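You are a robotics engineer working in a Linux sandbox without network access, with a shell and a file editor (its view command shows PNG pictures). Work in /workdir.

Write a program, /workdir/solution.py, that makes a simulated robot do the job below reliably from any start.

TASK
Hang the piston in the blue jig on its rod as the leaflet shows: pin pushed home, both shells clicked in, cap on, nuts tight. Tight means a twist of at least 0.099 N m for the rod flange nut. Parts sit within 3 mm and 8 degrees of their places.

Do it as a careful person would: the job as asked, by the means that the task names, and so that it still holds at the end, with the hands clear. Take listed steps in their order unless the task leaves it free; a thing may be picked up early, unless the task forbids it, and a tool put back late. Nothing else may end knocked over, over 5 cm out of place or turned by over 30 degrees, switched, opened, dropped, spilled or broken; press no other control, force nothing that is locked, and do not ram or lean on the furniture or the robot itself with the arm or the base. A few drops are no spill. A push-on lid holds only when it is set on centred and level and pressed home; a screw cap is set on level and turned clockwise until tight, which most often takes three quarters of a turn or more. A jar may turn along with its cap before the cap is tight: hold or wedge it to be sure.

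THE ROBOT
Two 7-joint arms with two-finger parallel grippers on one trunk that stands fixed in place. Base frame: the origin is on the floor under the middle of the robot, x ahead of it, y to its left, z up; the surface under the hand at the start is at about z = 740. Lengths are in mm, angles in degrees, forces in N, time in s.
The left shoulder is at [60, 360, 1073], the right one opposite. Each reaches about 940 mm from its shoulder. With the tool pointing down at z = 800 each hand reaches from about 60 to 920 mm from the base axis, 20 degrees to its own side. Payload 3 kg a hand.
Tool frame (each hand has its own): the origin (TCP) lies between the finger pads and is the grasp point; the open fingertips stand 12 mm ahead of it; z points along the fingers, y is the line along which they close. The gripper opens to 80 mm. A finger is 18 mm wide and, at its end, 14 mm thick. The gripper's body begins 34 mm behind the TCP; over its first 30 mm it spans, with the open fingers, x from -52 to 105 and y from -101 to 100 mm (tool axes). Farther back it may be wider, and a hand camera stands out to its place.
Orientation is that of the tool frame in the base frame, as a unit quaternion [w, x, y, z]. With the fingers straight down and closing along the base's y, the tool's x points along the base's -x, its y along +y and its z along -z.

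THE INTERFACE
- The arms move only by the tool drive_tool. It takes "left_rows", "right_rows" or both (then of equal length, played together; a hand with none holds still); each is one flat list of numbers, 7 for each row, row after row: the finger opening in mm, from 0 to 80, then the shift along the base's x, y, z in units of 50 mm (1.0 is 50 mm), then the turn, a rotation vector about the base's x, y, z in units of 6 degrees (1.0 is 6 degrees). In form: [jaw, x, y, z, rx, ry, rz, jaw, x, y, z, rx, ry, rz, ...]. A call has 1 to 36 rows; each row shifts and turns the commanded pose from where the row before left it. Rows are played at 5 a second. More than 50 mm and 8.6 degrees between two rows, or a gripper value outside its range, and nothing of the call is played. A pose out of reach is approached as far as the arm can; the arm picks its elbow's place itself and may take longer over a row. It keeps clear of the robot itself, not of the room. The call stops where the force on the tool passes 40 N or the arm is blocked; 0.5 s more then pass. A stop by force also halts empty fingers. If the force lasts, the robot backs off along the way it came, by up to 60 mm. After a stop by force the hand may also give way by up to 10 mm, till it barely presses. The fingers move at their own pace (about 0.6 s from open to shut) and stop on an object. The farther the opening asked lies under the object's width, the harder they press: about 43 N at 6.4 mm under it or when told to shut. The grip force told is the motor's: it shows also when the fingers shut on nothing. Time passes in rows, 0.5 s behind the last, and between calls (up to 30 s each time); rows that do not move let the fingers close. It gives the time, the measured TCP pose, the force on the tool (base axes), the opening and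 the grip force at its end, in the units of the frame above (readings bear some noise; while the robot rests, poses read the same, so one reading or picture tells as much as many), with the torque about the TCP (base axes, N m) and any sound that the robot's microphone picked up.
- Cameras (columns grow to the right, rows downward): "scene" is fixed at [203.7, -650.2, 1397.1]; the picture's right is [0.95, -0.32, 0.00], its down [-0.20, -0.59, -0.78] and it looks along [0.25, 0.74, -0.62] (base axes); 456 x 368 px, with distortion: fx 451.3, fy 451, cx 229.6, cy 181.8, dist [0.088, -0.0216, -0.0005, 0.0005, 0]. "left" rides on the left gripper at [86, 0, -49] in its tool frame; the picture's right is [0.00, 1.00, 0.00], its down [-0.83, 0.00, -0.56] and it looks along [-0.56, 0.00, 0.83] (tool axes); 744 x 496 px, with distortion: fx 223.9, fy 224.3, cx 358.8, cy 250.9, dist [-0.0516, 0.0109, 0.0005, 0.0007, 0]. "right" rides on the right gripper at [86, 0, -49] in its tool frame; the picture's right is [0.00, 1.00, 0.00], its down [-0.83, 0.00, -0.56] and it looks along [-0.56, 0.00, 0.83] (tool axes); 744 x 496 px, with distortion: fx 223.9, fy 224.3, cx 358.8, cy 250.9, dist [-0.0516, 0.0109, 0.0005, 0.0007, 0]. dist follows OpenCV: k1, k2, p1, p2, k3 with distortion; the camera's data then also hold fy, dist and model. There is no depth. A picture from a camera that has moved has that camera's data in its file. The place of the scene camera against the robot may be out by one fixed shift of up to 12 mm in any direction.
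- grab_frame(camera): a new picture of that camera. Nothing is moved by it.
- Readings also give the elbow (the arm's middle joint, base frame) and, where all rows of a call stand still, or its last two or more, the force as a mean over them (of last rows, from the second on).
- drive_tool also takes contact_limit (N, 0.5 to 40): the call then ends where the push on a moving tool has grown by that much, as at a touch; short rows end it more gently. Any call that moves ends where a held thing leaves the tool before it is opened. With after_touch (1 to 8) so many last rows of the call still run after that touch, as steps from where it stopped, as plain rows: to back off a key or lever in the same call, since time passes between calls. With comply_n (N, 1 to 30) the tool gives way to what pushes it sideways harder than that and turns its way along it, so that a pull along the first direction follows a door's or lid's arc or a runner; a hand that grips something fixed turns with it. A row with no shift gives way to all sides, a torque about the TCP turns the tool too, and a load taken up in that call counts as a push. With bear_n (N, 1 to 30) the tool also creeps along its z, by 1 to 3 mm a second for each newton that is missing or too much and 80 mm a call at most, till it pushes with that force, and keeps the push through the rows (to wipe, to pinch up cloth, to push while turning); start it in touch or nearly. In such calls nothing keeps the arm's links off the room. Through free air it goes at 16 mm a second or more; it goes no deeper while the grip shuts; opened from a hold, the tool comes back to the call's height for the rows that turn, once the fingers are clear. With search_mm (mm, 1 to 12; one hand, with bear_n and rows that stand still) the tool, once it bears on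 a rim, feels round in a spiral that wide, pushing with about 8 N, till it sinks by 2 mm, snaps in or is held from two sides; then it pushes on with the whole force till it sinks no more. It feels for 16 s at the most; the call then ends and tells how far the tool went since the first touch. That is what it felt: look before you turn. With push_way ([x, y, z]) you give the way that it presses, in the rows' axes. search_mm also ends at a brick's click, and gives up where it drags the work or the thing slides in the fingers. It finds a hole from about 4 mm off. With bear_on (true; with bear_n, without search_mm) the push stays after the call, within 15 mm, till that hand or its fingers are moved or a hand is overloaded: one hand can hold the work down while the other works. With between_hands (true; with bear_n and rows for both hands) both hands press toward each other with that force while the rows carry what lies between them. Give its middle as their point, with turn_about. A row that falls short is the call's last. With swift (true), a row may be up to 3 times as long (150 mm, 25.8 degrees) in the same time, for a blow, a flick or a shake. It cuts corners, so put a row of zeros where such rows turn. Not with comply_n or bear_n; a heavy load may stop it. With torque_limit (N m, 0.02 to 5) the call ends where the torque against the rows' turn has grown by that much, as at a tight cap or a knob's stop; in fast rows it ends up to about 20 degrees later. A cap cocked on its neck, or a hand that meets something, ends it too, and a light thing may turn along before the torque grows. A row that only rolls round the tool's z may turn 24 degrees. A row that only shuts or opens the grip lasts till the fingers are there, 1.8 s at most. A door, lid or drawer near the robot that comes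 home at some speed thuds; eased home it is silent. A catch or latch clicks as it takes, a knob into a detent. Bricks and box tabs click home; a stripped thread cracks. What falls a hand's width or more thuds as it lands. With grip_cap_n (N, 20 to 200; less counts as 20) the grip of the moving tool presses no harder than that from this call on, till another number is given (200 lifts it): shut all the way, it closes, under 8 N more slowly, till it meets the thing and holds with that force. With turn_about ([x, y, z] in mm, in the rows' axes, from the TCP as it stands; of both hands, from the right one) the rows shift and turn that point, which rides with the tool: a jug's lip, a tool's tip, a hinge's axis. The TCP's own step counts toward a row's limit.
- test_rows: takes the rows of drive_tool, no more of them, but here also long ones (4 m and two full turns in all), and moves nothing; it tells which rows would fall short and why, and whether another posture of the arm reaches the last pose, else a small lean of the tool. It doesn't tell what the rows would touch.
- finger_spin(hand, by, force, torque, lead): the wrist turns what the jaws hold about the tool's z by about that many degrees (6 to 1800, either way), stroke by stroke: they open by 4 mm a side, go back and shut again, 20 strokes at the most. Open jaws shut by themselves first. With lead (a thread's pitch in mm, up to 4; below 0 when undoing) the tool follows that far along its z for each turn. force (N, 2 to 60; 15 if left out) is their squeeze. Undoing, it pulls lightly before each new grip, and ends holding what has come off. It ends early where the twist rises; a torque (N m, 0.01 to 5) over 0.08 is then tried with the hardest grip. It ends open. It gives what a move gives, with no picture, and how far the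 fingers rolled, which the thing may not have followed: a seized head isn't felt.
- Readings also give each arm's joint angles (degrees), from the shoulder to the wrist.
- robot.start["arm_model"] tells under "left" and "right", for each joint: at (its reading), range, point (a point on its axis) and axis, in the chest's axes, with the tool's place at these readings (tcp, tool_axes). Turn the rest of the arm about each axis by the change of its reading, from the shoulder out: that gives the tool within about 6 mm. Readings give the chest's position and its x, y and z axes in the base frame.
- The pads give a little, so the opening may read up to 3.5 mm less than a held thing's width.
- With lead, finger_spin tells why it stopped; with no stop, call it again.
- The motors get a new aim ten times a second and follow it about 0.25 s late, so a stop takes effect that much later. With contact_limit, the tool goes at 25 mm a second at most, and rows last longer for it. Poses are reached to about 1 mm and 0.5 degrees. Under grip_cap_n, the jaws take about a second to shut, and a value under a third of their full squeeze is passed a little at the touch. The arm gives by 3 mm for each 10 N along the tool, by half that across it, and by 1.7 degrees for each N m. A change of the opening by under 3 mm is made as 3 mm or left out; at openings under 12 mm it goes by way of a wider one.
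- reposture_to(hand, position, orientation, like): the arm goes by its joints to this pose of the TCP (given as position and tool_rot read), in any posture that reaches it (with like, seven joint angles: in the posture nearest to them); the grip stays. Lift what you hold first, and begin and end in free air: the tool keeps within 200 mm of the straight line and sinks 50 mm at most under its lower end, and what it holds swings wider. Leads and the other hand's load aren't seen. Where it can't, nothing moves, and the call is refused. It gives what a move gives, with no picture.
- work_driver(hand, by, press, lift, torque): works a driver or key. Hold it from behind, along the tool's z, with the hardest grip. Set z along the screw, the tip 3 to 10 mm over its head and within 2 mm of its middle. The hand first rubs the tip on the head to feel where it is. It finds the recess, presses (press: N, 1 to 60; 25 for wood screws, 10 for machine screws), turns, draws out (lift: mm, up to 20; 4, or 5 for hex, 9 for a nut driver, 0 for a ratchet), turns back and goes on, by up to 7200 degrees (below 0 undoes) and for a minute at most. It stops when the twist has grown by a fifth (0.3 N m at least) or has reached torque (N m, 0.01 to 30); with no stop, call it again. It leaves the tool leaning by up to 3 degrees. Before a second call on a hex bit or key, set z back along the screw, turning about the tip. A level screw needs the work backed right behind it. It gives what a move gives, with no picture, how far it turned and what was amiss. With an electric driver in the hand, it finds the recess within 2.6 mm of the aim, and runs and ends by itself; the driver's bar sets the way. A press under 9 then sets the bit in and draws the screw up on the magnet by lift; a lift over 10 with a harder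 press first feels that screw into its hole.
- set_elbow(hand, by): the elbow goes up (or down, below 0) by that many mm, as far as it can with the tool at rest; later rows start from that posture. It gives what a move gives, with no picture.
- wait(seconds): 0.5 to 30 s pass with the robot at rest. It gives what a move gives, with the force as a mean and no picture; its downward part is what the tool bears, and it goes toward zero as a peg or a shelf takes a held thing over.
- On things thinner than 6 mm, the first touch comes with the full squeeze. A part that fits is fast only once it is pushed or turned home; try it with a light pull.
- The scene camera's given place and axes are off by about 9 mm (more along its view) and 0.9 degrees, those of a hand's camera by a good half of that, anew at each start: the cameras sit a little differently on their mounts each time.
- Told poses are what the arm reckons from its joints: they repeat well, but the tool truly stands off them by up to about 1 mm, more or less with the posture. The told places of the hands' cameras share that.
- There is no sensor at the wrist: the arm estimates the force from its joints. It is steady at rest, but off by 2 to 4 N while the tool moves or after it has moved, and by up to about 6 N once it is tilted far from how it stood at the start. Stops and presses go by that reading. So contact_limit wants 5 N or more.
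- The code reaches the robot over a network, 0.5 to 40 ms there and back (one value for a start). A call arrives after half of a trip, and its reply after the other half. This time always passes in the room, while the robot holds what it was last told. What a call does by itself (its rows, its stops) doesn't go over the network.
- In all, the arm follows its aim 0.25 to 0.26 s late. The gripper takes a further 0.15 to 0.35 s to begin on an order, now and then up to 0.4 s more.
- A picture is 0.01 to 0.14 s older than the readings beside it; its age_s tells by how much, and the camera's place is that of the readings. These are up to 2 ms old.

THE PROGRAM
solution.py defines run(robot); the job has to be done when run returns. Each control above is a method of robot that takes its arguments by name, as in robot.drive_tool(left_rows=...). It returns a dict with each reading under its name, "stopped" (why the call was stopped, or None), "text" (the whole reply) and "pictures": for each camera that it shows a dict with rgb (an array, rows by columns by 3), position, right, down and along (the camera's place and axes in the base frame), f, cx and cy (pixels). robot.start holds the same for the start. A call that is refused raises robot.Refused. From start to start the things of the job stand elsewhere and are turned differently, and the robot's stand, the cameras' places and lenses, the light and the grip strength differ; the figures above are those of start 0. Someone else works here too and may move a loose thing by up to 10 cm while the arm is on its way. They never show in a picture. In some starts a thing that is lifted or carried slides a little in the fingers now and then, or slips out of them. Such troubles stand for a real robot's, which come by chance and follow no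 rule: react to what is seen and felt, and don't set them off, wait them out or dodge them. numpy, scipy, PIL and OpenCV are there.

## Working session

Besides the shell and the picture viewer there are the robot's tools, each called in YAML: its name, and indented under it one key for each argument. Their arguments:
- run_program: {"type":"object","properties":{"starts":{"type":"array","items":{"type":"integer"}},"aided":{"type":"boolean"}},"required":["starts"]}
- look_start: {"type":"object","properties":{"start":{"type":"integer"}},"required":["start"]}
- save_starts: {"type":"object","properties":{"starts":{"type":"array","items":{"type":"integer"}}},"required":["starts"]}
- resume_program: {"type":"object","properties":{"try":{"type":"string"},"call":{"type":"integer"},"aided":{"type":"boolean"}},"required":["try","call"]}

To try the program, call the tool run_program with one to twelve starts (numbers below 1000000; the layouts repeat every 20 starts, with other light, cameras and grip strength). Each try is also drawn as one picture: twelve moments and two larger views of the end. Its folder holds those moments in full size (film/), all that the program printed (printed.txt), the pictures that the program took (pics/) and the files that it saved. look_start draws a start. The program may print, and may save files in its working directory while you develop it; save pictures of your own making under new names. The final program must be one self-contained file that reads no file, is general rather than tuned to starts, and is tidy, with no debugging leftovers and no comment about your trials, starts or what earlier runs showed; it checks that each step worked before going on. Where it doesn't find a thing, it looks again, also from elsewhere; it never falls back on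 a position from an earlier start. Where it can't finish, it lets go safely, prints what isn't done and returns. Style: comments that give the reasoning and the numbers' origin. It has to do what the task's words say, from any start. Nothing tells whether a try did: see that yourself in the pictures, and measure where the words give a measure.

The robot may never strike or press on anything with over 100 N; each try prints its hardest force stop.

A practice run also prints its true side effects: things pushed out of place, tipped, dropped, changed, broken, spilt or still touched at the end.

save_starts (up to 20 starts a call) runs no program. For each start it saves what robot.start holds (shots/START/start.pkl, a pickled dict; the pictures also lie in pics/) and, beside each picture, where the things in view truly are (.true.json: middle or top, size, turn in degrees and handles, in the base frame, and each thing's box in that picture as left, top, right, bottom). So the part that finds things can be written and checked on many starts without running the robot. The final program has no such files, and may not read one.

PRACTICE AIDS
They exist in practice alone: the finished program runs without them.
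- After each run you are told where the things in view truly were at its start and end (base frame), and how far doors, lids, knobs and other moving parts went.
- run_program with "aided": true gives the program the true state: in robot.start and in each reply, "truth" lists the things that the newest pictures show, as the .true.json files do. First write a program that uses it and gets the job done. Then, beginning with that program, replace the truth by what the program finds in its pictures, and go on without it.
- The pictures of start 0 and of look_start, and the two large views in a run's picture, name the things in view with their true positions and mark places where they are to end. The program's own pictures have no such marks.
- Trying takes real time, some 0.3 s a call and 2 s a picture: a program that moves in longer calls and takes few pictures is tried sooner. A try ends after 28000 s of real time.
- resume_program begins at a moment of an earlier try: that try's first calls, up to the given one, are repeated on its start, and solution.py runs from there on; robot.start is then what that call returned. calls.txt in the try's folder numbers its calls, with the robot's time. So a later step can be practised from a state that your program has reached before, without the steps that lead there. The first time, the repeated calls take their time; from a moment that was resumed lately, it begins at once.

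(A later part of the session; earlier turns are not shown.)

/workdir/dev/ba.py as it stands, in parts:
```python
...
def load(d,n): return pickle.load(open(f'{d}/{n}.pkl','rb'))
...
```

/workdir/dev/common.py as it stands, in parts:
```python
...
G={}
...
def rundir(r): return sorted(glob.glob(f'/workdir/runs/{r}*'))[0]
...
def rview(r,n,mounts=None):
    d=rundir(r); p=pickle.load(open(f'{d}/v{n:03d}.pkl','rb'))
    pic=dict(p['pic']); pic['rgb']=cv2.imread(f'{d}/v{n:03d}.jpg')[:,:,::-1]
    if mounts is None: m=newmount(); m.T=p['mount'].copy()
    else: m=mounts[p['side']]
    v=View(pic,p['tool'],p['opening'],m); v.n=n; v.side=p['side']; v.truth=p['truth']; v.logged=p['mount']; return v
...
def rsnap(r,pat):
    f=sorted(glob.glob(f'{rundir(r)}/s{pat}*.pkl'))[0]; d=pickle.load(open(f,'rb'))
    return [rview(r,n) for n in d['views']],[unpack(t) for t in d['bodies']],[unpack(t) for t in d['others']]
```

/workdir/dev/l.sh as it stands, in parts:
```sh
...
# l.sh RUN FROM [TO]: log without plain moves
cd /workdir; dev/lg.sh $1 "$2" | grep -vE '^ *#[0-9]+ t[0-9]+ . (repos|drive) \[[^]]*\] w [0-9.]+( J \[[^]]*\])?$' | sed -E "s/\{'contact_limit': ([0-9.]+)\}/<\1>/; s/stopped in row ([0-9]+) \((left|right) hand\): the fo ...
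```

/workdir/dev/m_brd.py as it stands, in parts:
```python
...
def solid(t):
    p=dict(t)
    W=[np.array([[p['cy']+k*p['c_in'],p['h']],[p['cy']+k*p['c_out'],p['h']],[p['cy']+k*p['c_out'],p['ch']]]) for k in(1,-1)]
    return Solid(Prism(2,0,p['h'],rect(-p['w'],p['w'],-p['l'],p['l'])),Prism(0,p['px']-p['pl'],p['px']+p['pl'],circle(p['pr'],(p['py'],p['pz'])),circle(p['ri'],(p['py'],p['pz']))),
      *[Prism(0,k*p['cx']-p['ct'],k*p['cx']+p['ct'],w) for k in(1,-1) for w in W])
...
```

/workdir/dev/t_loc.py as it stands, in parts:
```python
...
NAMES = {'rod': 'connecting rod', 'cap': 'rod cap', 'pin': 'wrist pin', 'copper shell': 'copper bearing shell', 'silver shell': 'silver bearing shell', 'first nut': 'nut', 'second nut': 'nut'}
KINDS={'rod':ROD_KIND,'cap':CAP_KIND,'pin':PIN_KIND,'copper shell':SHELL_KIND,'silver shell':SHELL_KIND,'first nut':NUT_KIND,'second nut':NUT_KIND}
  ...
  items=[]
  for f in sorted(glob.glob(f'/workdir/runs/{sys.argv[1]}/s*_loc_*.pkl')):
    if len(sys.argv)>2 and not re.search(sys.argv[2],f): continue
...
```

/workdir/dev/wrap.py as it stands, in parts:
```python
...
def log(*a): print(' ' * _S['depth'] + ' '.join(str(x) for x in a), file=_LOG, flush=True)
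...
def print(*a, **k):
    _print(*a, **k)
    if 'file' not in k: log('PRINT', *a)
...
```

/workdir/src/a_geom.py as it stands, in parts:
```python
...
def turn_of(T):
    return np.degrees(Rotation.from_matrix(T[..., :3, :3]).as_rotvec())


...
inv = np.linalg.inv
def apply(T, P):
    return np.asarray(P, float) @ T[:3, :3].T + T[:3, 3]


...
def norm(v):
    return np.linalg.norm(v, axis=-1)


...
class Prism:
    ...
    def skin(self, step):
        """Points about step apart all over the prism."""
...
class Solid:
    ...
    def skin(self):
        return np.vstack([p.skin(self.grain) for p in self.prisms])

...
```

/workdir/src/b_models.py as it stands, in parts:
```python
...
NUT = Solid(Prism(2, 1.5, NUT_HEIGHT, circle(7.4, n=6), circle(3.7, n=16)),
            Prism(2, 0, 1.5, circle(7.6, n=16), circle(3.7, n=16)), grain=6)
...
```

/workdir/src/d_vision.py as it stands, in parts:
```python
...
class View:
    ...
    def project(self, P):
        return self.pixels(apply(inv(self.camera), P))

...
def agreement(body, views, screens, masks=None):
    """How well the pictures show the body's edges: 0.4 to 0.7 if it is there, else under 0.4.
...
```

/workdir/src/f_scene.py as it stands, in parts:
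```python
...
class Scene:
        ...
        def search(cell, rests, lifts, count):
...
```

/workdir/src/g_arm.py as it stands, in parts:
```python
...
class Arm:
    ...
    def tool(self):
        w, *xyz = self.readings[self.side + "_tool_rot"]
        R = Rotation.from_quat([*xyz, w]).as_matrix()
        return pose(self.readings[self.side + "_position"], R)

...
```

View /workdir/dev/v.png

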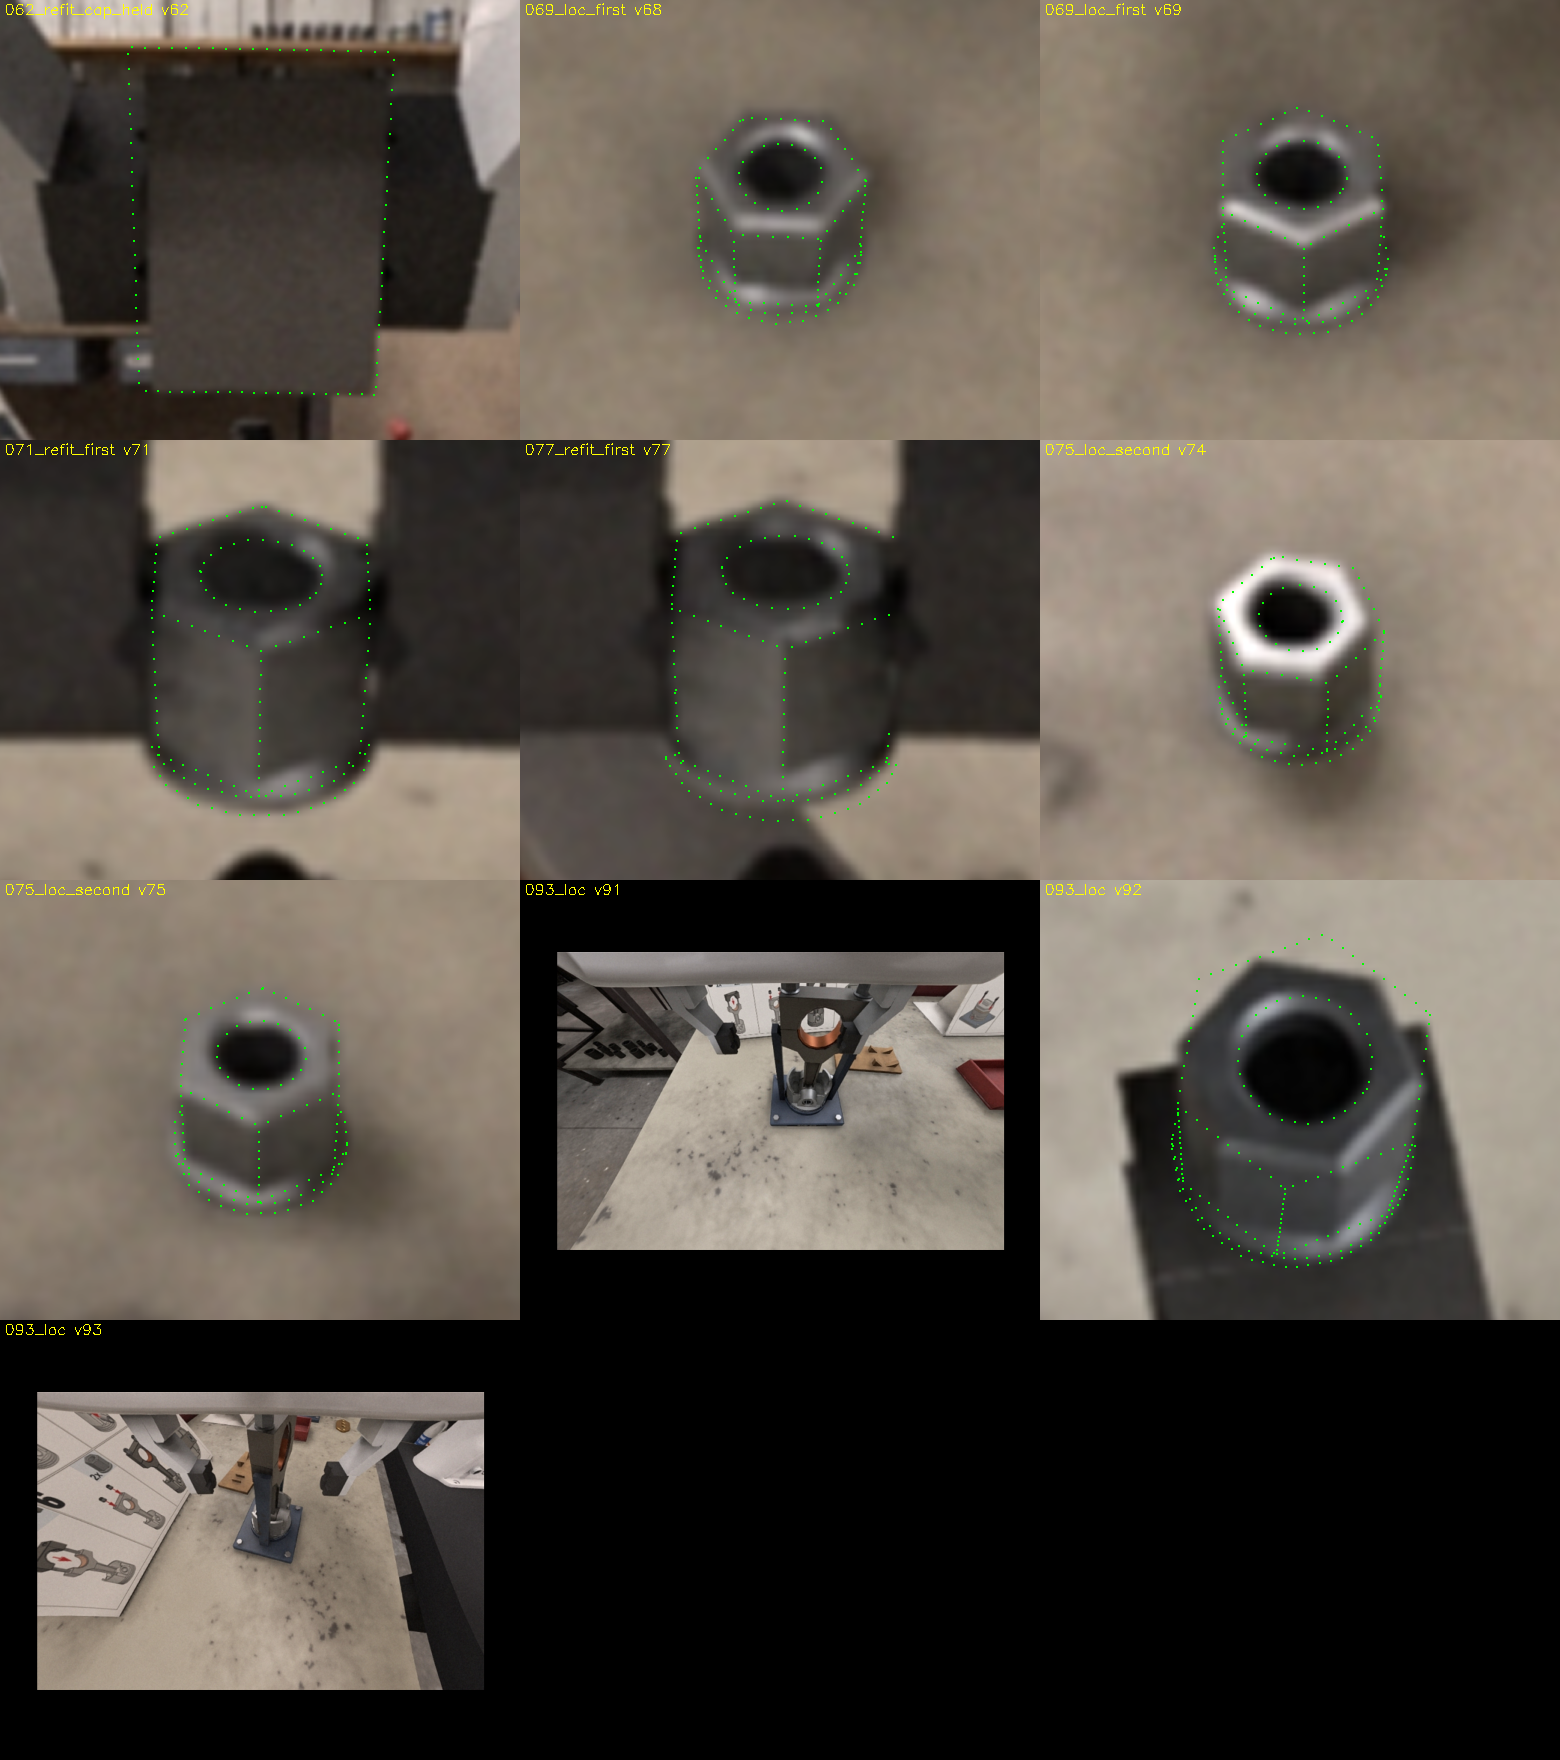

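```bash
cd /workdir; cat > dev/l.py <<'EOF'
# l.py RUN FROM [TO] [nth]: compact log; env J=1 joints, A=1 all moves
import sys,re,glob,os
L=open(sorted(glob.glob(f'/workdir/runs/{sys.argv[1]}*/log.txt'))[0]).read().splitlines()
a=sys.argv[2] if len(sys.argv)>2 else ''; b=sys.argv[3] if len(sys.argv)>3 else ''
i=[k for k,l in enumerate(L) if re.search(a,l)][int(sys.argv[4]) if len(sys.argv)>4 else 0]
j=next((k for k in range(i+1,len(L)) if b and re.search(b,L[k])),len(L)-1)
out=[]
for l in L[i:j+1]:
    if re.match(r' *view \d+$',l): continue
    l=l.replace(', ',',').rstrip()
    if not os.environ.get('J'): l=re.sub(r' J \[[^]]*\]','',l); l=re.sub(r' like \[[^]]*\]','',l)
    l=re.sub(r'stopped in row (\d+) \((left|right) hand\): the force on the t?o?o?( |$)',r'T\1 ',l)
    l=re.sub(r"\{'contact_limit': ([0-9.]+)\}",lambda m:'<%g>'%float(m[1]),l)
    l=l.replace('(the readings are from after the stop); the commanded pose is now the measured one','').replace('TRUE-est','err').replace('score ','sc').replace('.0,',',').replace('.0]',']').replace('-0,','0,').replace('-0]','0]')
    l=re.sub(r' F \[[^]]*\]( +T\d+ *| *| J .*)$',r'\1',l).rstrip(); l=re.sub(r' \(cpu \d+s\)','',l); l=re.sub(r' t\d+ ',' ',l)
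    if not os.environ.get('A') and re.match(r' *#\d+ . (repos|drive) \[[^]]*\] w [0-9.]+( J \[[^]]*\])?$',l) and not (out and 'PICK' in out[-2 if len(out)>1 else -1] and '<8>' in out[-1]): continue
    out.append(re.sub(r'(?<=\S)  +',' ',l)[:int(os.environ.get('W',200))])
k=0
while k<len(out):
    n=k
    while n<len(out) and re.search(r'drive<[68]>',out[n]): n+=1
    if n-k>7: print(*out[k:k+2],'   ... %d more'%(n-k-5),*out[n-3:n],sep='\n'); k=n
    else: print(out[k]); k+=1
EOF
for s in 20 21 22 23 24; do python3 dev/l.py 026_start$s fit_nut | grep -B1 -A2 'PICK' | grep -v '<8>' | grep -v '^--' | cut -c1-140; done; cat runs/017_start0/printed.txt | cut -c1-250 | tail -24
```

```text
  locate first nut half (25,25): [452.6,-158.7,746] up [0,0,1] sc0.39 err [0.4,-0.3,0] tilt 0 yaw -152.0
 PICK first nut left grip 0 open 29 cost 11.5 [452.6,-158.7,755.2] tilt 0 yaw -151
  #406 l drive [452.9,-159,755.9] w 14.0
  locate second nut half (25,25): [325.1,-141.5,746] up [0,0,1] sc0.52 err [0.9,0.5,0] tilt 0 yaw -169.0
 PICK second nut left grip 0 open 29 cost 11.5 [325.1,-141.5,755.2] tilt 0 yaw -110
  #443 l drive [325.2,-141.5,755.8] w 14.0
  locate first nut half (25,25): [454.5,111,746] up [0,0,1] sc0.33 err [-1.5,0,0] tilt 0 yaw -67.0
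 PICK first nut left grip 0 open 29 cost 11.6 [454.5,111,755.2] tilt 0 yaw 173
  #563 l drive [454.6,110.9,755.7] w 14.1
  locate first nut half (25,25): [297.6,-66.7,746] up [0,0,1] sc0.43 err [0.4,0.7,0] tilt 0 yaw -174.0
 PICK first nut left grip 0 open 29 cost 11.6 [297.6,-66.7,755.2] tilt 0 yaw -177
  #524 l drive [297.7,-67.1,755.9] w 13.9
  locate first nut half (25,25): [567.6,-147.1,746] up [0,0,1] sc0.52 err [-1.6,1.1,0] tilt 0 yaw 52.0
 PICK first nut right grip 4 open 29 cost 22.9 [569.7,-153,756.3] tilt 20 yaw 110
  #288 r drive [570.1,-153.4,756.9] w 13.8
  locate first nut half (25,25): [623.7,-194,746] up [0,0,1] sc0.55 err [0.3,0,0] tilt 0 yaw 2.0
 PICK first nut right grip 0 open 29 cost 11.6 [623.7,-194,755.2] tilt 0 yaw 2
PRINT Setback: the right arm was stopped (stopped in row 12 (right hand): the arm was blocked (forearm on something outsid)
  locate first nut half (25,25): [624.3,-193.7,746] up [0,0,1] sc0.51 err [-0.3,-0.3,0] tilt 0 yaw 2.0
 PICK first nut right grip 1 open 29 cost 12.6 [624.3,-193.7,755.2] tilt 0 yaw 126
  #317 r drive [624.8,-193.6,800.1] w 28.6 F [2.5,0.1,0.4] {'hardest press of base,trunk or arm so far': '44 N'}
  locate second nut half (25,25): [620.7,-95.8,746] up [0,0,1] sc0.43 err [-0.7,-1.2,0] tilt 0 yaw -13.0
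 PICK second nut right grip 0 open 62 cost 20.9 [619.9,-109.7,755.2] tilt 0 yaw 177
  #363 r drive [620.7,-109.8,800.1] w 61.9 F [1,1.1,-0.2] {'hardest press of base,trunk or arm so far': '44 N'}
  locate second nut half (25,25): [542.7,119.1,746] up [0,0,1] sc0.49 err [0.3,-1.1,0] tilt 0 yaw 110.0
 PICK second nut left grip 0 open 29 cost 11.5 [542.7,119.1,755.2] tilt 0 yaw -131
  #435 l drive [542.7,119.3,800.6] w 29.9 F [1.2,-0.8,-3.5] {'hardest press of base,trunk or arm so far': '44 N'}
  locate first nut half (25,25): [718.8,-114.6,746] up [0,0,1] sc0.49 err [0.2,-0.4,0] tilt 0 yaw -93.0
 PICK first nut right grip 0 open 29 cost 11.7 [718.8,-114.6,755.2] tilt 0 yaw 29
  #337 r drive [719,-114.5,755.5] w 14.0
  locate second nut half (25,25): [605.6,-128.4,746] up [0,0,1] sc0.40 err [0.4,-0.6,0] tilt 0 yaw 69.0
 PICK second nut left grip 0 open 29 cost 11.5 [605.6,-128.4,755.2] tilt 0 yaw -113
  #374 l drive [605.1,-129,756] w 14.0
```

```bash
cd /workdir; python3 dev/l.py 026_start21 fit_nut | head -70; python3 dev/l.py 026_start22 fit_nut | head -50
```

```text
=== fit_nut
 APPROACH first nut to_go [12.9 23.9 34.9]
  locate first nut half (25,25): [450.2,110.8,746.4] up [0.05,0.01,-1] sc0.37 LEAN err [2.8,0.2,-0.4] tilt 0 yaw -67.0
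  locate first nut half (25,25): [452.9,110.4,746] up [0,0,1] sc0.65 err [0.1,0.6,0] tilt 0 yaw -67.0
  locate first nut half (25,25): [448.7,111.2,746.5] up [-0.08,0.04,-1] sc0.38 LEAN err [4.3,-0.2,-0.5] tilt 0 yaw -67.0
  locate first nut half (25,25): [452.8,110.8,746] up [0,0,1] sc0.70 err [0.2,0.2,0] tilt 0 yaw -67.0
PRINT Setback: the pictures of the first nut disagree
RECOVER
=== fit_nut
 APPROACH first nut to_go [12.9 23.9 34.9]
  locate first nut half (25,25): [453.5,111.1,746] up [0,0,-1] sc0.34 err [-0.5,-0.1,0] tilt 0 yaw -67.0
  locate first nut half (25,25): [453.2,110.7,746] up [0,0,1] sc0.73 err [-0.2,0.3,0] tilt 0 yaw -67.0
  locate first nut half (25,25): [453.4,111.3,746] up [0,0,-1] sc0.34 err [-0.4,-0.3,0] tilt 0 yaw -67.0
  locate first nut half (25,25): [453.3,110.9,746] up [0,0,1] sc0.73 err [-0.3,0.1,0] tilt 0 yaw -67.0
PRINT Setback: the pictures of the first nut disagree
RECOVER
=== fit_nut
 APPROACH first nut to_go [12.9 23.9 34.9]
  locate first nut half (25,25): [453.2,111.5,746] up [0,0,-1] sc0.33 err [-0.2,-0.5,0] tilt 0 yaw -67.0
  locate first nut half (25,25): [453.9,110.6,746] up [0,0,1] sc0.76 err [-0.9,0.4,0] tilt 0 yaw -67.0
  locate first nut half (25,25): [448.7,111.1,746.4] up [0.06,0.01,-1] sc0.36 LEAN err [4.3,-0.1,-0.4] tilt 0 yaw -67.0
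  locate first nut half (25,25): [453.4,110.1,746] up [0,0,1] sc0.75 err [-0.4,0.9,0] tilt 0 yaw -67.0
PRINT Setback: the pictures of the first nut disagree
RECOVER
=== fit_nut
 APPROACH first nut to_go [12.9 23.9 34.9]
  locate first nut half (25,25): [449.9,110.9,746.5] up [0.07,0.05,-1] sc0.38 LEAN err [3.1,0.1,-0.5] tilt 0 yaw -67.0
  locate first nut half (25,25): [453.5,109.5,746] up [0,0,1] sc0.65 err [-0.5,1.5,0] tilt 0 yaw -67.0
  locate first nut half (25,25): [453.4,110.9,746] up [0,0,-1] sc0.36 err [-0.4,0.1,0] tilt 0 yaw -67.0
  locate first nut half (25,25): [453.1,110.9,746] up [0,0,1] sc0.73 err [-0.1,0.1,0] tilt 0 yaw -67.0
PRINT Setback: the pictures of the first nut disagree
RECOVER
=== fit_nut
 APPROACH first nut to_go [12.9 23.9 34.9]
  locate first nut half (25,25): [454.5,111,746] up [0,0,1] sc0.33 err [-1.5,0,0] tilt 0 yaw -67.0
 PICK first nut left grip 0 open 29 cost 11.6 [454.5,111,755.2] tilt 0 yaw 173
  #562 l drive<8> [454.6,110.6,756] w 30.0
  #563 l drive [454.6,110.9,755.7] w 14.1
 CHOSE to fit the first nut: left #2 cost 2.6 [650.4,18,941.7] tilt 0 yaw -60
 refit first nut held sc0.46 moved [2.1,-0.2,-2.5] [0,1.5,0] at [649,19.4,954.6] err [2,-3.4,-2.6] tilt 0 yaw 61.0
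 refit rod sc0.53 moved [0.5,0.1,-0.4] [0.6,-0.2,0] at [650.2,48.9,851.2] err [-0.2,0.1,-0.2] tilt 1 yaw 0.0
 #575 l drive<8> [652.6,15.8,949.4] w 14.1
 #576 l drive<6> [652.5,15.7,948.4] w 14.1 T6
   ... 29 more
 #606 l drive<6> [652.7,13.1,948.1] w 14.1 T6
 #607 l drive<8> [654.1,14.1,948.9] w 14.1
 #608 l drive<6> [654.2,13.8,948.3] w 14.1 T7
PRINT Setback: the first nut would not go in
RECOVER
 PUT DOWN first nut
  drop cost 13.1 at [480.9,20.5,740.1] tool tilt 2 yaw -140 up [0,0,1]
  refit first nut held sc0.45 moved [0.8,-0.2,-0.6] [0,3.9,0] at [482.1,21.9,791.1] err [-4.1,-3.9,-3.1] tilt 1 yaw -20.0
  #615 l drive<8> [479.2,18.1,757.5] w 14.1
  #616 l drive<8> [479.4,18.3,756.3] w 14.1 T5
=== fit_nut
 APPROACH first nut to_go [12.9 23.9 34.9]
  locate first nut half (25,25): [477.5,16.9,746] up [0,0,-1] sc0.40 err [-0.5,0.1,0] tilt 0 yaw -20.0
  locate first nut half (25,25): [477.3,16.8,746] up [0,0,1] sc0.75 err [-0.3,0.2,0] tilt 0 yaw -20.0
  locate first nut half (25,25): [477.4,16.9,746] up [0,0,-1] sc0.41 err [-0.4,0.1,0] tilt 0 yaw -20.0
  locate first nut half (25,25): [477.3,16.9,746] up [0,0,1] sc0.74 err [-0.3,0.1,0] tilt 0 yaw -20.0
PRINT Setback: the pictures of the first nut disagree
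=== stand_back
 RECOVER
PRINT Not done: tighten the first nut; turn the piston square again; tighten the second nut; turn the piston square again
PRINT calls 646 views 140 time 1064 cpu 380
=== fit_nut
 APPROACH first nut to_go [12.9 23.9 34.9]
  locate first nut half (25,25): NONE err [-17.4,-40,0] tilt 0 yaw 50.0
  locate first nut half (130,130): NONE err [-17.4,-40,0] tilt 0 yaw 50.0
PRINT Setback: the first nut is no longer where it was seen
RECOVER
=== fit_nut
 LOOK_AROUND
 locate first nut half (150,150): [297.3,-67,746] up [0,0,1] sc0.56 err [0.7,1,0] tilt 0 yaw -174.0
 APPROACH first nut to_go [12.9 23.9 34.9]
  locate first nut half (25,25): [297.6,-66.7,746] up [0,0,1] sc0.43 err [0.4,0.7,0] tilt 0 yaw -174.0
 PICK first nut left grip 0 open 29 cost 11.6 [297.6,-66.7,755.2] tilt 0 yaw -177
  #523 l drive<8> [297.6,-67,755.8] w 29.1
  #524 l drive [297.7,-67.1,755.9] w 13.9
 CHOSE to fit the first nut: left #5 cost 2.7 [450.1,21.7,942.1] tilt 0 yaw -60
 refit first nut held sc0.48 moved [-1.5,-0.1,0.5] [0,7.7,0] at [450.2,20.5,951.1] err [-1.2,1.5,-0.1] tilt 0 yaw -58.0
 refit rod sc0.58 moved [1.3,-2.8,0.2] [-0.1,0.1,-0.3] at [450.9,48.7,851.9] err [-0.9,1.3,-0.9] tilt 0 yaw 180.0
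 #536 l drive<8> [451.1,19.7,953] w 13.9
 #537 l drive<6> [451.2,20.1,949.6] w 13.9 T8
   ... 3 more
 #541 l drive<6> [451.9,21,949.6] w 13.9 T9
 #542 l drive<8> [450.1,21.4,952.6] w 13.9
 #543 l drive<6> [450.2,21.1,946.9] w 13.9 T9
 #544 l finge{'by': 1440,'torque': 0.125,'lead': 1.25} [449.9,22.3,946.7] w 23.4 F [-1.1,-0.1,0.6] {'fingers rolled': 1060,'strokes': 7}
 #545 l finge{'by': 1440,'torque': 0.125,'lead': 1.25} [449.7,22.8,946.2] w 21.3 F [0.5,-0.8,0.7] {'fingers rolled': 900,'strokes': 6}
 #546 l finge{'by': 1440,'torque': 0.11,'lead': 1.25} [448.4,24.1,945] w 21.3 F [-1.2,-1.6,1.9] the twist at the wrist rose to the torque asked for {'fingers rolled': 137,'strokes': 4}
PRINT Setback: the first nut is not tight (the twist at the wrist rose to the torque asked for)
RECOVER
=== fit_nut
 LOOK_AROUND
 locate first nut half (150,150): NONE err [-1.7,-2.6,-5.8] tilt 0 yaw -74.0
 SURVEY
 fixtures [('leaflet','[605.5,43.6,741.4]',0.59),('tray','[480.8,-380.4,739.1]',0.68),('board','[419.7,-125.5,740.1]',0.56)]
 locate first nut half (260,360): NONE err [16.1,20.7,189] tilt 0 yaw -74.0
PRINT Setback: the first nut was not found
RECOVER
=== fit_nut
 LOOK_AROUND
 locate first nut half (150,150): NONE err [-1.7,-2.6,-5.8] tilt 0 yaw -74.0
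 SURVEY
 fixtures [('leaflet','[605.7,43.5,740.8]',0.59),('tray','[480.8,-380.4,739.1]',0.68),('board','[419.7,-125.6,739.9]',0.57)]
 locate first nut half (260,360): NONE err [16.1,20.7,189] tilt 0 yaw -74.0
PRINT Setback: the first nut was not found
RECOVER
=== fit_nut
 LOOK_AROUND
 locate first nut half (150,150): NONE err [-1.7,-2.6,-5.8] tilt 0 yaw -74.0
 SURVEY
 fixtures [('leaflet','[605.6,43.7,741.1]',0.6),('tray','[480.6,-380.1,739.5]',0.68),('board','[419.7,-125.3,740.1]',0.57)]
 locate first nut half (260,360): NONE err [16.1,20.7,189] tilt 0 yaw -74.0
```

```bash
cd /workdir; cat > dev/t_held.py <<'EOF'
# t_held.py RUNGLOB: true displacement of held parts (tool frame) against the fit's
__name__='x'
exec(open('/workdir/dev/t_loc.py').read())
def cases(pat):
  for f in sorted(glob.glob(f'/workdir/runs/{pat}/s*_held.pkl')):
    r=f.split('/')[-2]; tag=f.split('/')[-1][1:-4]; name=tag[10:-5].replace('_',' ')
    vs,bs,os_=rsnap(r,tag); v=vs[-1]; os_=[o for o in os_ if not o.held]
    b0=bs[1]; mid={'rod':np.array((0,0,68.5)),'cap':np.array((0,0,14.))}.get(name,(b0.solid.skin.min(0)+b0.solid.skin.max(0))/2)
    tr=[t for t in v.truth if t['name'].endswith(NAMES[name].replace('copper ','').replace('silver ',''))]
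    if not tr: continue
    c=min((np.array(t['centre']) for t in tr),key=lambda c:norm(c-v.tool[:3,3])); c=apply(inv(v.tool),c)
    yield r,tag,name,vs,bs,os_,mid,c
if len(sys.argv)>1 and sys.argv[0].endswith('t_held.py'):
  for r,tag,name,vs,bs,os_,mid,c in cases(sys.argv[1]):
    v=vs[-1]; d=c-apply(bs[1].T,mid); e=c-apply(bs[0].T,mid)
    if norm(d)>2.2 or norm(e)>2.2: print(r[:3],r[9:],tag[:3],name[:6],'true',d.round(1),'fit-err',e.round(1),'g',(-v.tool[2,:3]).round(1),'turn %.0f'%turn_of(bs[0].T@inv(bs[1].T))[1],'sc %.2f>%.2f'%(agreement(bs[1],vs,os_),agreement(bs[0],vs,os_)))
    else: G['ok']=G.get('ok',0)+1
  print(G)
EOF
python3 dev/t_held.py '02[56]*'
```

```text
025 14 017 rod true [3.9 0.2 0.9] fit-err [2.3 0.3 0.9] g [-1.   0.   0.3] turn -0 sc 0.19>0.66
025 14 038 silver true [ 3.2 -0.9 -1.6] fit-err [ 3.5 -1.3 -1.3] g [-0. -0.  1.] turn 2 sc 0.50>0.67
025 14 041 silver true [ 2.5 -0.6  0.3] fit-err [ 2.8 -0.7 -2.1] g [0.4 0.  0.9] turn -2 sc 0.39>0.58
025 14 049 silver true [-3.3 -1.3 -0.6] fit-err [ 1.  -1.   3.7] g [ 0. -0.  1.] turn 2 sc 0.13>0.41
026 20 017 rod true [2.9 0.3 0.4] fit-err [1.9 0.4 1.6] g [-1.  -0.   0.3] turn 0 sc 0.32>0.68
026 20 029 copper true [ 3.8  1.4 -0.2] fit-err [ 4.2  1.5 -1.4] g [ 0. -0.  1.] turn 1 sc 0.70>0.74
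026 20 037 copper true [4.  1.3 0.3] fit-err [3.  0.7 0.5] g [ 0.2 -0.   1. ] turn 1 sc 0.50>0.64
026 20 041 copper true [ 2.7 -0.9  0.4] fit-err [ 2.  -1.5  1. ] g [0. 0. 1.] turn -0 sc 0.56>0.71
026 20 062 cap true [ 1.1 -0.2 -0.4] fit-err [-1.6 -0.7  5.2] g [ 0.6 -0.   0.8] turn -2 sc 0.14>0.42
026 20 063 cap true [-4.7 -1.1  4.5] fit-err [-4.1 -0.7 -3. ] g [-0.8 -0.   0.6] turn 8 sc 0.25>0.70
026 21 017 rod true [ 2.2  0.1 -1.5] fit-err [-0.4  0.2 -0.6] g [-1.   0.   0.3] turn -0 sc 0.39>0.62
026 21 022 pin true [ 3.7  0.5 -2.8] fit-err [0.4 0.6 0.3] g [0.3 0.5 0.8] turn 0 sc 0.24>0.53
026 21 027 copper true [ 1.6  0.3 -1. ] fit-err [ 2.1  0.3 -1.2] g [-0.8 -0.   0.7] turn 1 sc 0.78>0.78
026 21 091 cap true [-1.1  0.5 -1.5] fit-err [ 0.   0.4 -2.2] g [-1.  0.  0.] turn -0 sc 0.59>0.61
026 21 095 cap true [-0.2 -0.3 -0.6] fit-err [-0.9 -0.2 -2.8] g [ 0.7 -0.   0.7] turn -5 sc 0.39>0.46
026 21 131 first  true [-1.7 -0.2 -0. ] fit-err [-4.  -0.1  2.5] g [-0. -0.  1.] turn 2 sc 0.37>0.46
026 21 132 first  true [-4.2  0.2  2.6] fit-err [-5.6  0.3  3.2] g [0. 0. 1.] turn 4 sc 0.42>0.45
026 22 032 pin true [ 3.6 -0.5 -1.4] fit-err [ 0.9 -0.6  3.8] g [ 0.4 -0.5  0.8] turn -3 sc 0.29>0.54
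026 22 033 pin true [-1.1  0.3  3.3] fit-err [ 7.4  0.4 -4.8] g [-0.9 -0.   0.4] turn 3 sc 0.39>0.66
026 22 046 copper true [ 1.5  1.1 -0.3] fit-err [ 2.   0.5 -1. ] g [-0. -0.  1.] turn -0 sc 0.57>0.70
026 22 069 silver true [2.3 0.1 1.2] fit-err [2.2 0.3 0.4] g [-0. -0.  1.] turn -1 sc 0.36>0.67
026 23 016 rod true [ 2.1  1.1 -0.2] fit-err [-0.2  1.1  0.4] g [-1.   0.   0.3] turn -0 sc 0.37>0.64
026 23 021 pin true [ 1.9 -0.5 -2. ] fit-err [-1.7 -0.3  2.1] g [ 0.3 -0.5  0.8] turn -1 sc 0.24>0.55
026 23 026 copper true [ 0.5 -2.2 -0.7] fit-err [ 0.4 -2.4 -0.1] g [-0.8 -0.   0.7] turn 0 sc 0.67>0.67
026 23 050 first  true [-1.3  0.7  0.5] fit-err [-5.3  0.6  2.1] g [0.3 0.  0.9] turn 10 sc 0.49>0.49
026 23 061 first  true [-2.8  1.   0.1] fit-err [-3.   1.   0.7] g [0. 0. 1.] turn 4 sc 0.25>0.38
026 23 062 first  true [-2.9 -0.4 -0. ] fit-err [-3.8 -0.4  0.7] g [ 0.1 -0.   1. ] turn 7 sc 0.32>0.44
026 24 017 rod true [ 2.2  0.3 -1.3] fit-err [-0.2  0.2 -0.3] g [-0.9 -0.   0.3] turn -0 sc 0.37>0.62
026 24 022 pin true [ 1.4 -0.4 -3. ] fit-err [-0.1 -0.3 -0.2] g [0.5 0.  0.9] turn 0 sc 0.14>0.49
026 24 027 copper true [ 2.8 -0.2 -1.7] fit-err [ 2.6 -0.1 -2.2] g [0.3 0.  0.9] turn 2 sc 0.74>0.76
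026 24 034 copper true [ 1.3 -0.4  0.2] fit-err [ 2.6 -0.1 -0.2] g [-0.2  0.   1. ] turn -1 sc 0.66>0.73
026 24 039 silver true [ 0.8  0.4 -0.8] fit-err [ 2.1  0.6 -1.6] g [ 0.4 -0.   0.9] turn 0 sc 0.64>0.66
026 24 048 cap true [ 1.4  0.4 -0.4] fit-err [ -3.4   0.5 -11.5] g [-1. -0. -0.] turn 26 sc 0.43>0.54
026 25 016 rod true [ 2.8 -1.   0.3] fit-err [ 1.6 -0.9 -0.3] g [-0. -0.  1.] turn 0 sc 0.45>0.70
026 25 020 rod true [ 3.7 -1.3  0.4] fit-err [ 1.9 -1.2  0.7] g [-1.  -0.   0.3] turn 0 sc 0.26>0.63
026 25 021 rod true [ 2.1 -0.2 -0.6] fit-err [ 1.9 -0.1 -0.4] g [0.3 0.  0.9] turn -0 sc 0.62>0.68
026 25 025 rod true [ 2.7 -0.3 -1. ] fit-err [ 0.2 -0.4  0. ] g [-1.  -0.   0.3] turn -0 sc 0.44>0.66
026 25 033 pin true [ 3.1  0.3 -0.8] fit-err [1.1 0.4 1.2] g [ 0.3 -0.5  0.8] turn -1 sc 0.45>0.57
026 25 038 copper true [ 1.4 -1.3 -0.5] fit-err [ 2.  -1.3 -0.7] g [-0.8  0.   0.7] turn 1 sc 0.77>0.76
{'ok': 42}
```

```bash
cd /workdir; cat > dev/t_pick.py <<'EOF'
# t_pick.py RUNGLOB: error of near locates in the last view's tool frame
__name__='x'
exec(open('/workdir/dev/t_loc.py').read())
R={}
for f in sorted(glob.glob(f'/workdir/runs/{sys.argv[1]}/s*_loc_*.pkl')):
    d=pickle.load(open(f,'rb'))
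    if len(d['views'])>2 or not d['bodies']: continue
    r=f.split('/')[-2]; name=f.split('/')[-1][9:-4].replace('_',' ')
    p=pickle.load(open(f'/workdir/runs/{r}/v{d["views"][-1]:03d}.pkl','rb')); T=d['bodies'][0][1]; K=KINDS[name].solid
    tr=[t for t in p['truth'] if t['name'].endswith(NAMES[name])]
    if not tr: continue
    m=apply(T,(K.skin.min(0)+K.skin.max(0))/2 if name!='rod' else (0,0,68.5)); c=min((np.array(t['centre']) for t in tr),key=lambda c:norm(c-m))
    R.setdefault((name.split()[-1],p['side']),[]).append(np.r_[(c-m)@p['tool'][:3,:3],(c-m)@T[:3,:3]])
for k,v in sorted(R.items()):
    v=np.array(v); print(k,len(v),'tool med',np.median(v[:,:3],0).round(1),'mad',(1.48*np.median(abs(v-np.median(v,0)),0))[:3].round(1),'max',abs(v).max(0)[:3].round(1),'| own med',np.median(v[:,3:],0).round(1))
EOF
python3 dev/t_pick.py '026*'; for s in 20 21 22 23 24 25; do python3 dev/l.py 026_start$s fit_pin fit_copper | grep -E 'locate|PICK|refit|<12>|<25>|Setback' | cut -c1-150; echo; done
```

```text
('cap', 'left') 11 tool med [ 0.3  0.5 -0.9] mad [0.6 0.3 1.3] max [1.4 1.1 1.8] | own med [0.3 0.5 0. ]
('cap', 'right') 5 tool med [ 0.   0.2 -0.1] mad [0.6 1.3 0.2] max [1.5 1.1 0.6] | own med [0.1 0.3 0. ]
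('nut', 'left') 27 tool med [ 0. -0. -0.] mad [0.7 0.5 0. ] max [43.6  0.9  1. ] | own med [-0.1 -0.3 -0. ]
('nut', 'right') 7 tool med [-0.8  0.4 -0. ] mad [1.1 1.1 0. ] max [106.3   9.8 155.4] | own med [0.3 0.3 0. ]
('pin', 'left') 5 tool med [ 2.  -0.6 -1.2] mad [0.9 0.3 0.8] max [3.  0.8 1.7] | own med [-0.3 -0.1  0.4]
('pin', 'right') 4 tool med [ 2.1  0.4 -2. ] mad [0.8 0.  0.7] max [2.7 1.1 2.6] | own med [-1.4  0.4  1.1]
('rod', 'left') 4 tool med [ 0.8 -0.  -0.1] mad [0.7 0.9 0.3] max [1.4 1.1 0.9] | own med [ 0.  -0.4  0.2]
('rod', 'right') 6 tool med [ 0.9 -0.1  0. ] mad [1.2 1.4 0.2] max [2.3 1.2 0.7] | own med [ 0.  -0.5  0.6]
('shell', 'left') 9 tool med [ 0.  -0.1  0. ] mad [1.2 0.8 0.3] max [2.9 1.7 0.8] | own med [-0.3  0.  -0. ]
('shell', 'right') 25 tool med [0.7 0.2 0.1] mad [0.5 0.6 0.2] max [2.3 2.1 0.8] | own med [ 0. -0. -0.]
  locate pin half (25,25): [614.7,-113.5,756.1] up [0,0,1] sc0.57 err [-0.7,0.5,0.9] tilt 90 yaw -96.0
  locate pin half (25,25): [616.1,-113.6,756.1] up [0,0,1] sc0.53 err [-2.1,0.6,0.9] tilt 90 yaw -96.0
 PICK pin right grip 2 open 42 cost 15.4 [587.2,-110.6,764.1] tilt 20 yaw -6
 refit pin held sc0.49 moved [1.6,-0.1,-2.2] [0.1,0.4,0.1] at [426.3,2,784.5] err [0.7,0,-0.5] tilt 90 yaw -90.0
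 refit piston sc0.57 moved [-0.1,-0.8,0] [0,0,-0.2] at [498.6,-0.6,778.6] err [1.4,0.6,0.4] tilt 0 yaw 180.0
 refit piston sc0.53 moved [0.7,-0.2,0.2] [0,0,0.3] at [499.3,-0.8,778.7] err [0.7,0.8,0.3] tilt 0 yaw 180.0
 #102 r drive<12> [458.8,21.2,789] w 27.9 T23

  locate pin half (25,25): [652.7,-82.6,755.7] up [0,0,1] sc0.54 err [3.3,-1.4,1.3] tilt 90 yaw -95.0
 PICK pin right grip 2 open 42 cost 16.6 [681.6,-85.2,763.7] tilt 20 yaw 175
 refit pin held sc0.53 moved [3.3,0,-3.3] [0,0.3,0] at [577.2,52.7,784.7] err [-0.2,0.3,-0.7] tilt 90 yaw 89.0
 refit piston sc0.58 moved [-0.7,-0.4,0.4] [0,0,0.6] at [650.6,49.7,779] err [-0.6,0.3,0] tilt 0 yaw 180.0
 refit piston sc0.55 moved [-0.3,0.1,-0.4] [0,0,-0.6] at [650.3,49.7,778.6] err [-0.3,0.3,0.4] tilt 0 yaw 179.0
 #97 r drive<12> [610.6,72.6,788.9] w 27.9

  locate pin half (25,25): [417,-86.8,756.6] up [0,0,1] sc0.55 err [-3,-0.2,0.4] tilt 90 yaw -83.0
 PICK pin left grip 0 open 42 cost 13.9 [387.2,-90.5,764.6] tilt 27 yaw 7
 refit pin held sc0.54 moved [3.7,0.1,-4] [0,-2.9,0.1] at [375,49.6,787.5] err [1,1.4,-3.5] tilt 88 yaw -90.0
 refit piston sc0.45 moved [-0.7,-0.2,0] [0,0,1.3] at [449.1,50,780.3] err [0.9,0,-1.3] tilt 0 yaw 180.0
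PRINT Setback: the pin would not go in
  refit pin held sc0.66 moved [-9.6,-0.1,6.7] [0,3.3,0] at [277.8,-38.5,802.3] err [1.2,-0.5,8.7] tilt 3 yaw -125.0
  locate pin half (25,25): [281.6,-40.6,767.7] up [-1,0,0] sc0.67 err [-0.6,-0.4,0.3] tilt 0 yaw -125.0
 PICK pin left grip 0 open 42 cost 11.0 [287.6,-45.9,797.7] tilt 63 yaw -42
 refit pin held sc0.53 moved [0,0.1,-0.9] [0.1,0.1,0.2] at [378.6,48.7,784.8] err [0.4,0.3,-0.8] tilt 90 yaw -90.0
 refit piston sc0.43 moved [2,-1,-0.6] [0,0,-1.6] at [451,49,779.6] err [-1,1,-0.6] tilt 0 yaw -180.0
 refit piston sc0.59 moved [0.7,0.8,0.2] [0,0,-0.1] at [451.8,49.8,779.8] err [-1.8,0.2,-0.8] tilt 0 yaw 179.0
 #208 l drive<12> [408.3,30,789.9] w 27.6 T23

  locate pin half (25,25): [489.4,-192.4,756.3] up [0,0,1] sc0.51 err [-2.4,-0.6,0.7] tilt 90 yaw -89.0
 PICK pin left grip 2 open 42 cost 15.5 [460.4,-193,764.3] tilt 20 yaw 1
 refit pin held sc0.55 moved [4,-0.1,-3.5] [0,-1.4,0.1] at [474.7,-50.4,784.4] err [2.3,0.4,-1.4] tilt 90 yaw -90.0
 refit piston sc0.55 moved [2.8,0.4,0.1] [0,0,-0.1] at [552.5,-48.9,778.6] err [-2.5,-1.1,0.4] tilt 0 yaw -180.0
 refit piston sc0.49 moved [0,0.1,0.2] [0,0,-2] at [552.5,-48.8,778.9] err [-2.5,-1.2,0.1] tilt 0 yaw 177.0
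 #107 l drive<12> [508.8,-68.7,788.2] w 27.8 T23

  locate pin half (25,25): [800.4,-170.8,755.8] up [0,0,1] sc0.45 err [-3.4,-0.2,1.2] tilt 90 yaw -80.0
 PICK pin right grip 0 open 42 cost 13.8 [770.9,-176.1,763.8] tilt 27 yaw 10
 refit pin held sc0.49 moved [1.5,-0.1,-2.8] [0,0,0] at [678,1.3,783.8] err [0,-0.3,0.2] tilt 90 yaw -90.0
 refit piston sc0.56 moved [-0.9,-0.3,-0.3] [0,0,-0.2] at [749.5,-0.2,778.3] err [0.5,0.2,0.7] tilt 0 yaw 180.0
 refit piston sc0.53 moved [-0.5,0.6,0.2] [0,0,-0.9] at [749,0.5,778.5] err [1,-0.5,0.5] tilt 0 yaw 179.0
 #102 r drive<12> [710.4,23.9,787.9] w 27.9

  locate pin half (25,25): [511.8,-53.6,756.3] up [0,0,1] sc0.52 err [1.2,0.6,0.7] tilt 90 yaw -93.0
 PICK pin left grip 1 open 42 cost 25.4 [481.8,-51.8,764.3] tilt 27 yaw 177
  refit pin held sc0.78 moved [0.4,-0.1,0.6] [0,2.1,0.1] at [379.4,60.3,794.3] err [0.6,0.7,-0.3] tilt 90 yaw 10.0
  locate pin half (25,25): [379.5,56.8,748.9] up [0,0,1] sc0.60 err [-0.5,3.2,0.1] tilt 90 yaw 10.0
 PICK pin left grip 2 open 42 cost 12.8 [374.6,85.4,756.9] tilt 20 yaw -80
 refit pin held sc0.57 moved [2.3,0,-1.6] [0,-1,0] at [477.6,48.9,784.1] err [-0.6,1.1,-1.1] tilt 90 yaw 91.0
 refit piston sc0.49 moved [-0.2,0.3,0.6] [0,0,-0.3] at [549.6,49.8,778.7] err [0.4,0.2,0.3] tilt 0 yaw 180.0
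 refit piston sc0.57 moved [-0.9,-0.4,-0.2] [0,0,-2.4] at [548.7,49.4,778.6] err [1.3,0.6,0.4] tilt 0 yaw 178.0
 #181 l drive<12> [509.9,71.2,787.6] w 27.8
```

```bash
cd /workdir; ls runs/026_start21 | grep loc_first | tr '\n' ' '; cat > /tmp/t.py <<'EOF'
exec(open('/workdir/dev/common.py').read())
items=[]
for r,tag in (('026_start21','099_loc_first'),('026_start21','101_loc_first'),('026_start21','129_loc_first'),('026_start24','060_loc_first'),('026_start23','048_loc_first')):
    try: vs,bs,os_=rsnap(r,tag)
    except Exception as e: print(r,[f[-28:] for f in glob.glob(rundir(r)+'/s*loc*nut*')]); continue
    for v in vs:
        v2=rview(r,v.n); items.append((v,bs[:1],tag,os_)); 
ims=[]
for v,bs,tag,_ in items:
    c=v.project(apply(bs[0].T,NUT.middle)); s=7
    M=np.array([[-s,0,150+s*c[0]],[0,-s,150+s*c[1]]])
    ims.append(cv2.warpAffine(np.clip(v.rgb[:,:,::-1]*1.3,0,255).astype(np.uint8),M,(300,300),flags=cv2.INTER_CUBIC))
while len(ims)%5: ims.append(ims[0]*0)
cv2.imwrite('dev/v.png',np.vstack([np.hstack(ims[i:i+5]) for i in range(0,len(ims),5)]))
EOF
python3 /tmp/t.py
```

```text
s013_loc_first_nut.pkl s097_loc_first_nut.pkl s099_loc_first_nut.pkl s101_loc_first_nut.pkl s103_loc_first_nut.pkl s105_loc_first_nut.pkl s107_loc_first_nut.pkl s109_loc_first_nut.pkl s111_loc_first_nut.pkl s113_loc_first_nut.pkl s115_loc_first_nut.pkl s117_loc_first_nut.pkl s119_loc_first_nut.pkl s121_loc_first_nut.pkl s123_loc_first_nut.pkl s125_loc_first_nut.pkl s127_loc_first_nut.pkl s129_loc_first_nut.pkl s134_loc_first_nut.pkl s136_loc_first_nut.pkl s138_loc_first_nut.pkl s140_loc_first_nut.pkl 026_start24 ['rt24/s013_loc_second_nut.pkl', 'rt24/s065_loc_second_nut.pkl', 'art24/s013_loc_first_nut.pkl', 'art24/s059_loc_first_nut.pkl']
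026_start23 ['rt23/s071_loc_second_nut.pkl', 'art23/s052_loc_first_nut.pkl', 'rt23/s013_loc_second_nut.pkl', 'art23/s054_loc_first_nut.pkl', 'art23/s013_loc_first_nut.pkl', 'rt23/s066_loc_second_nut.pkl', 'rt23/s059_loc_second_nut.pkl', 'rt23/s064_loc_second_nut.pkl', 'art23/s049_loc_first_nut.pkl']
```

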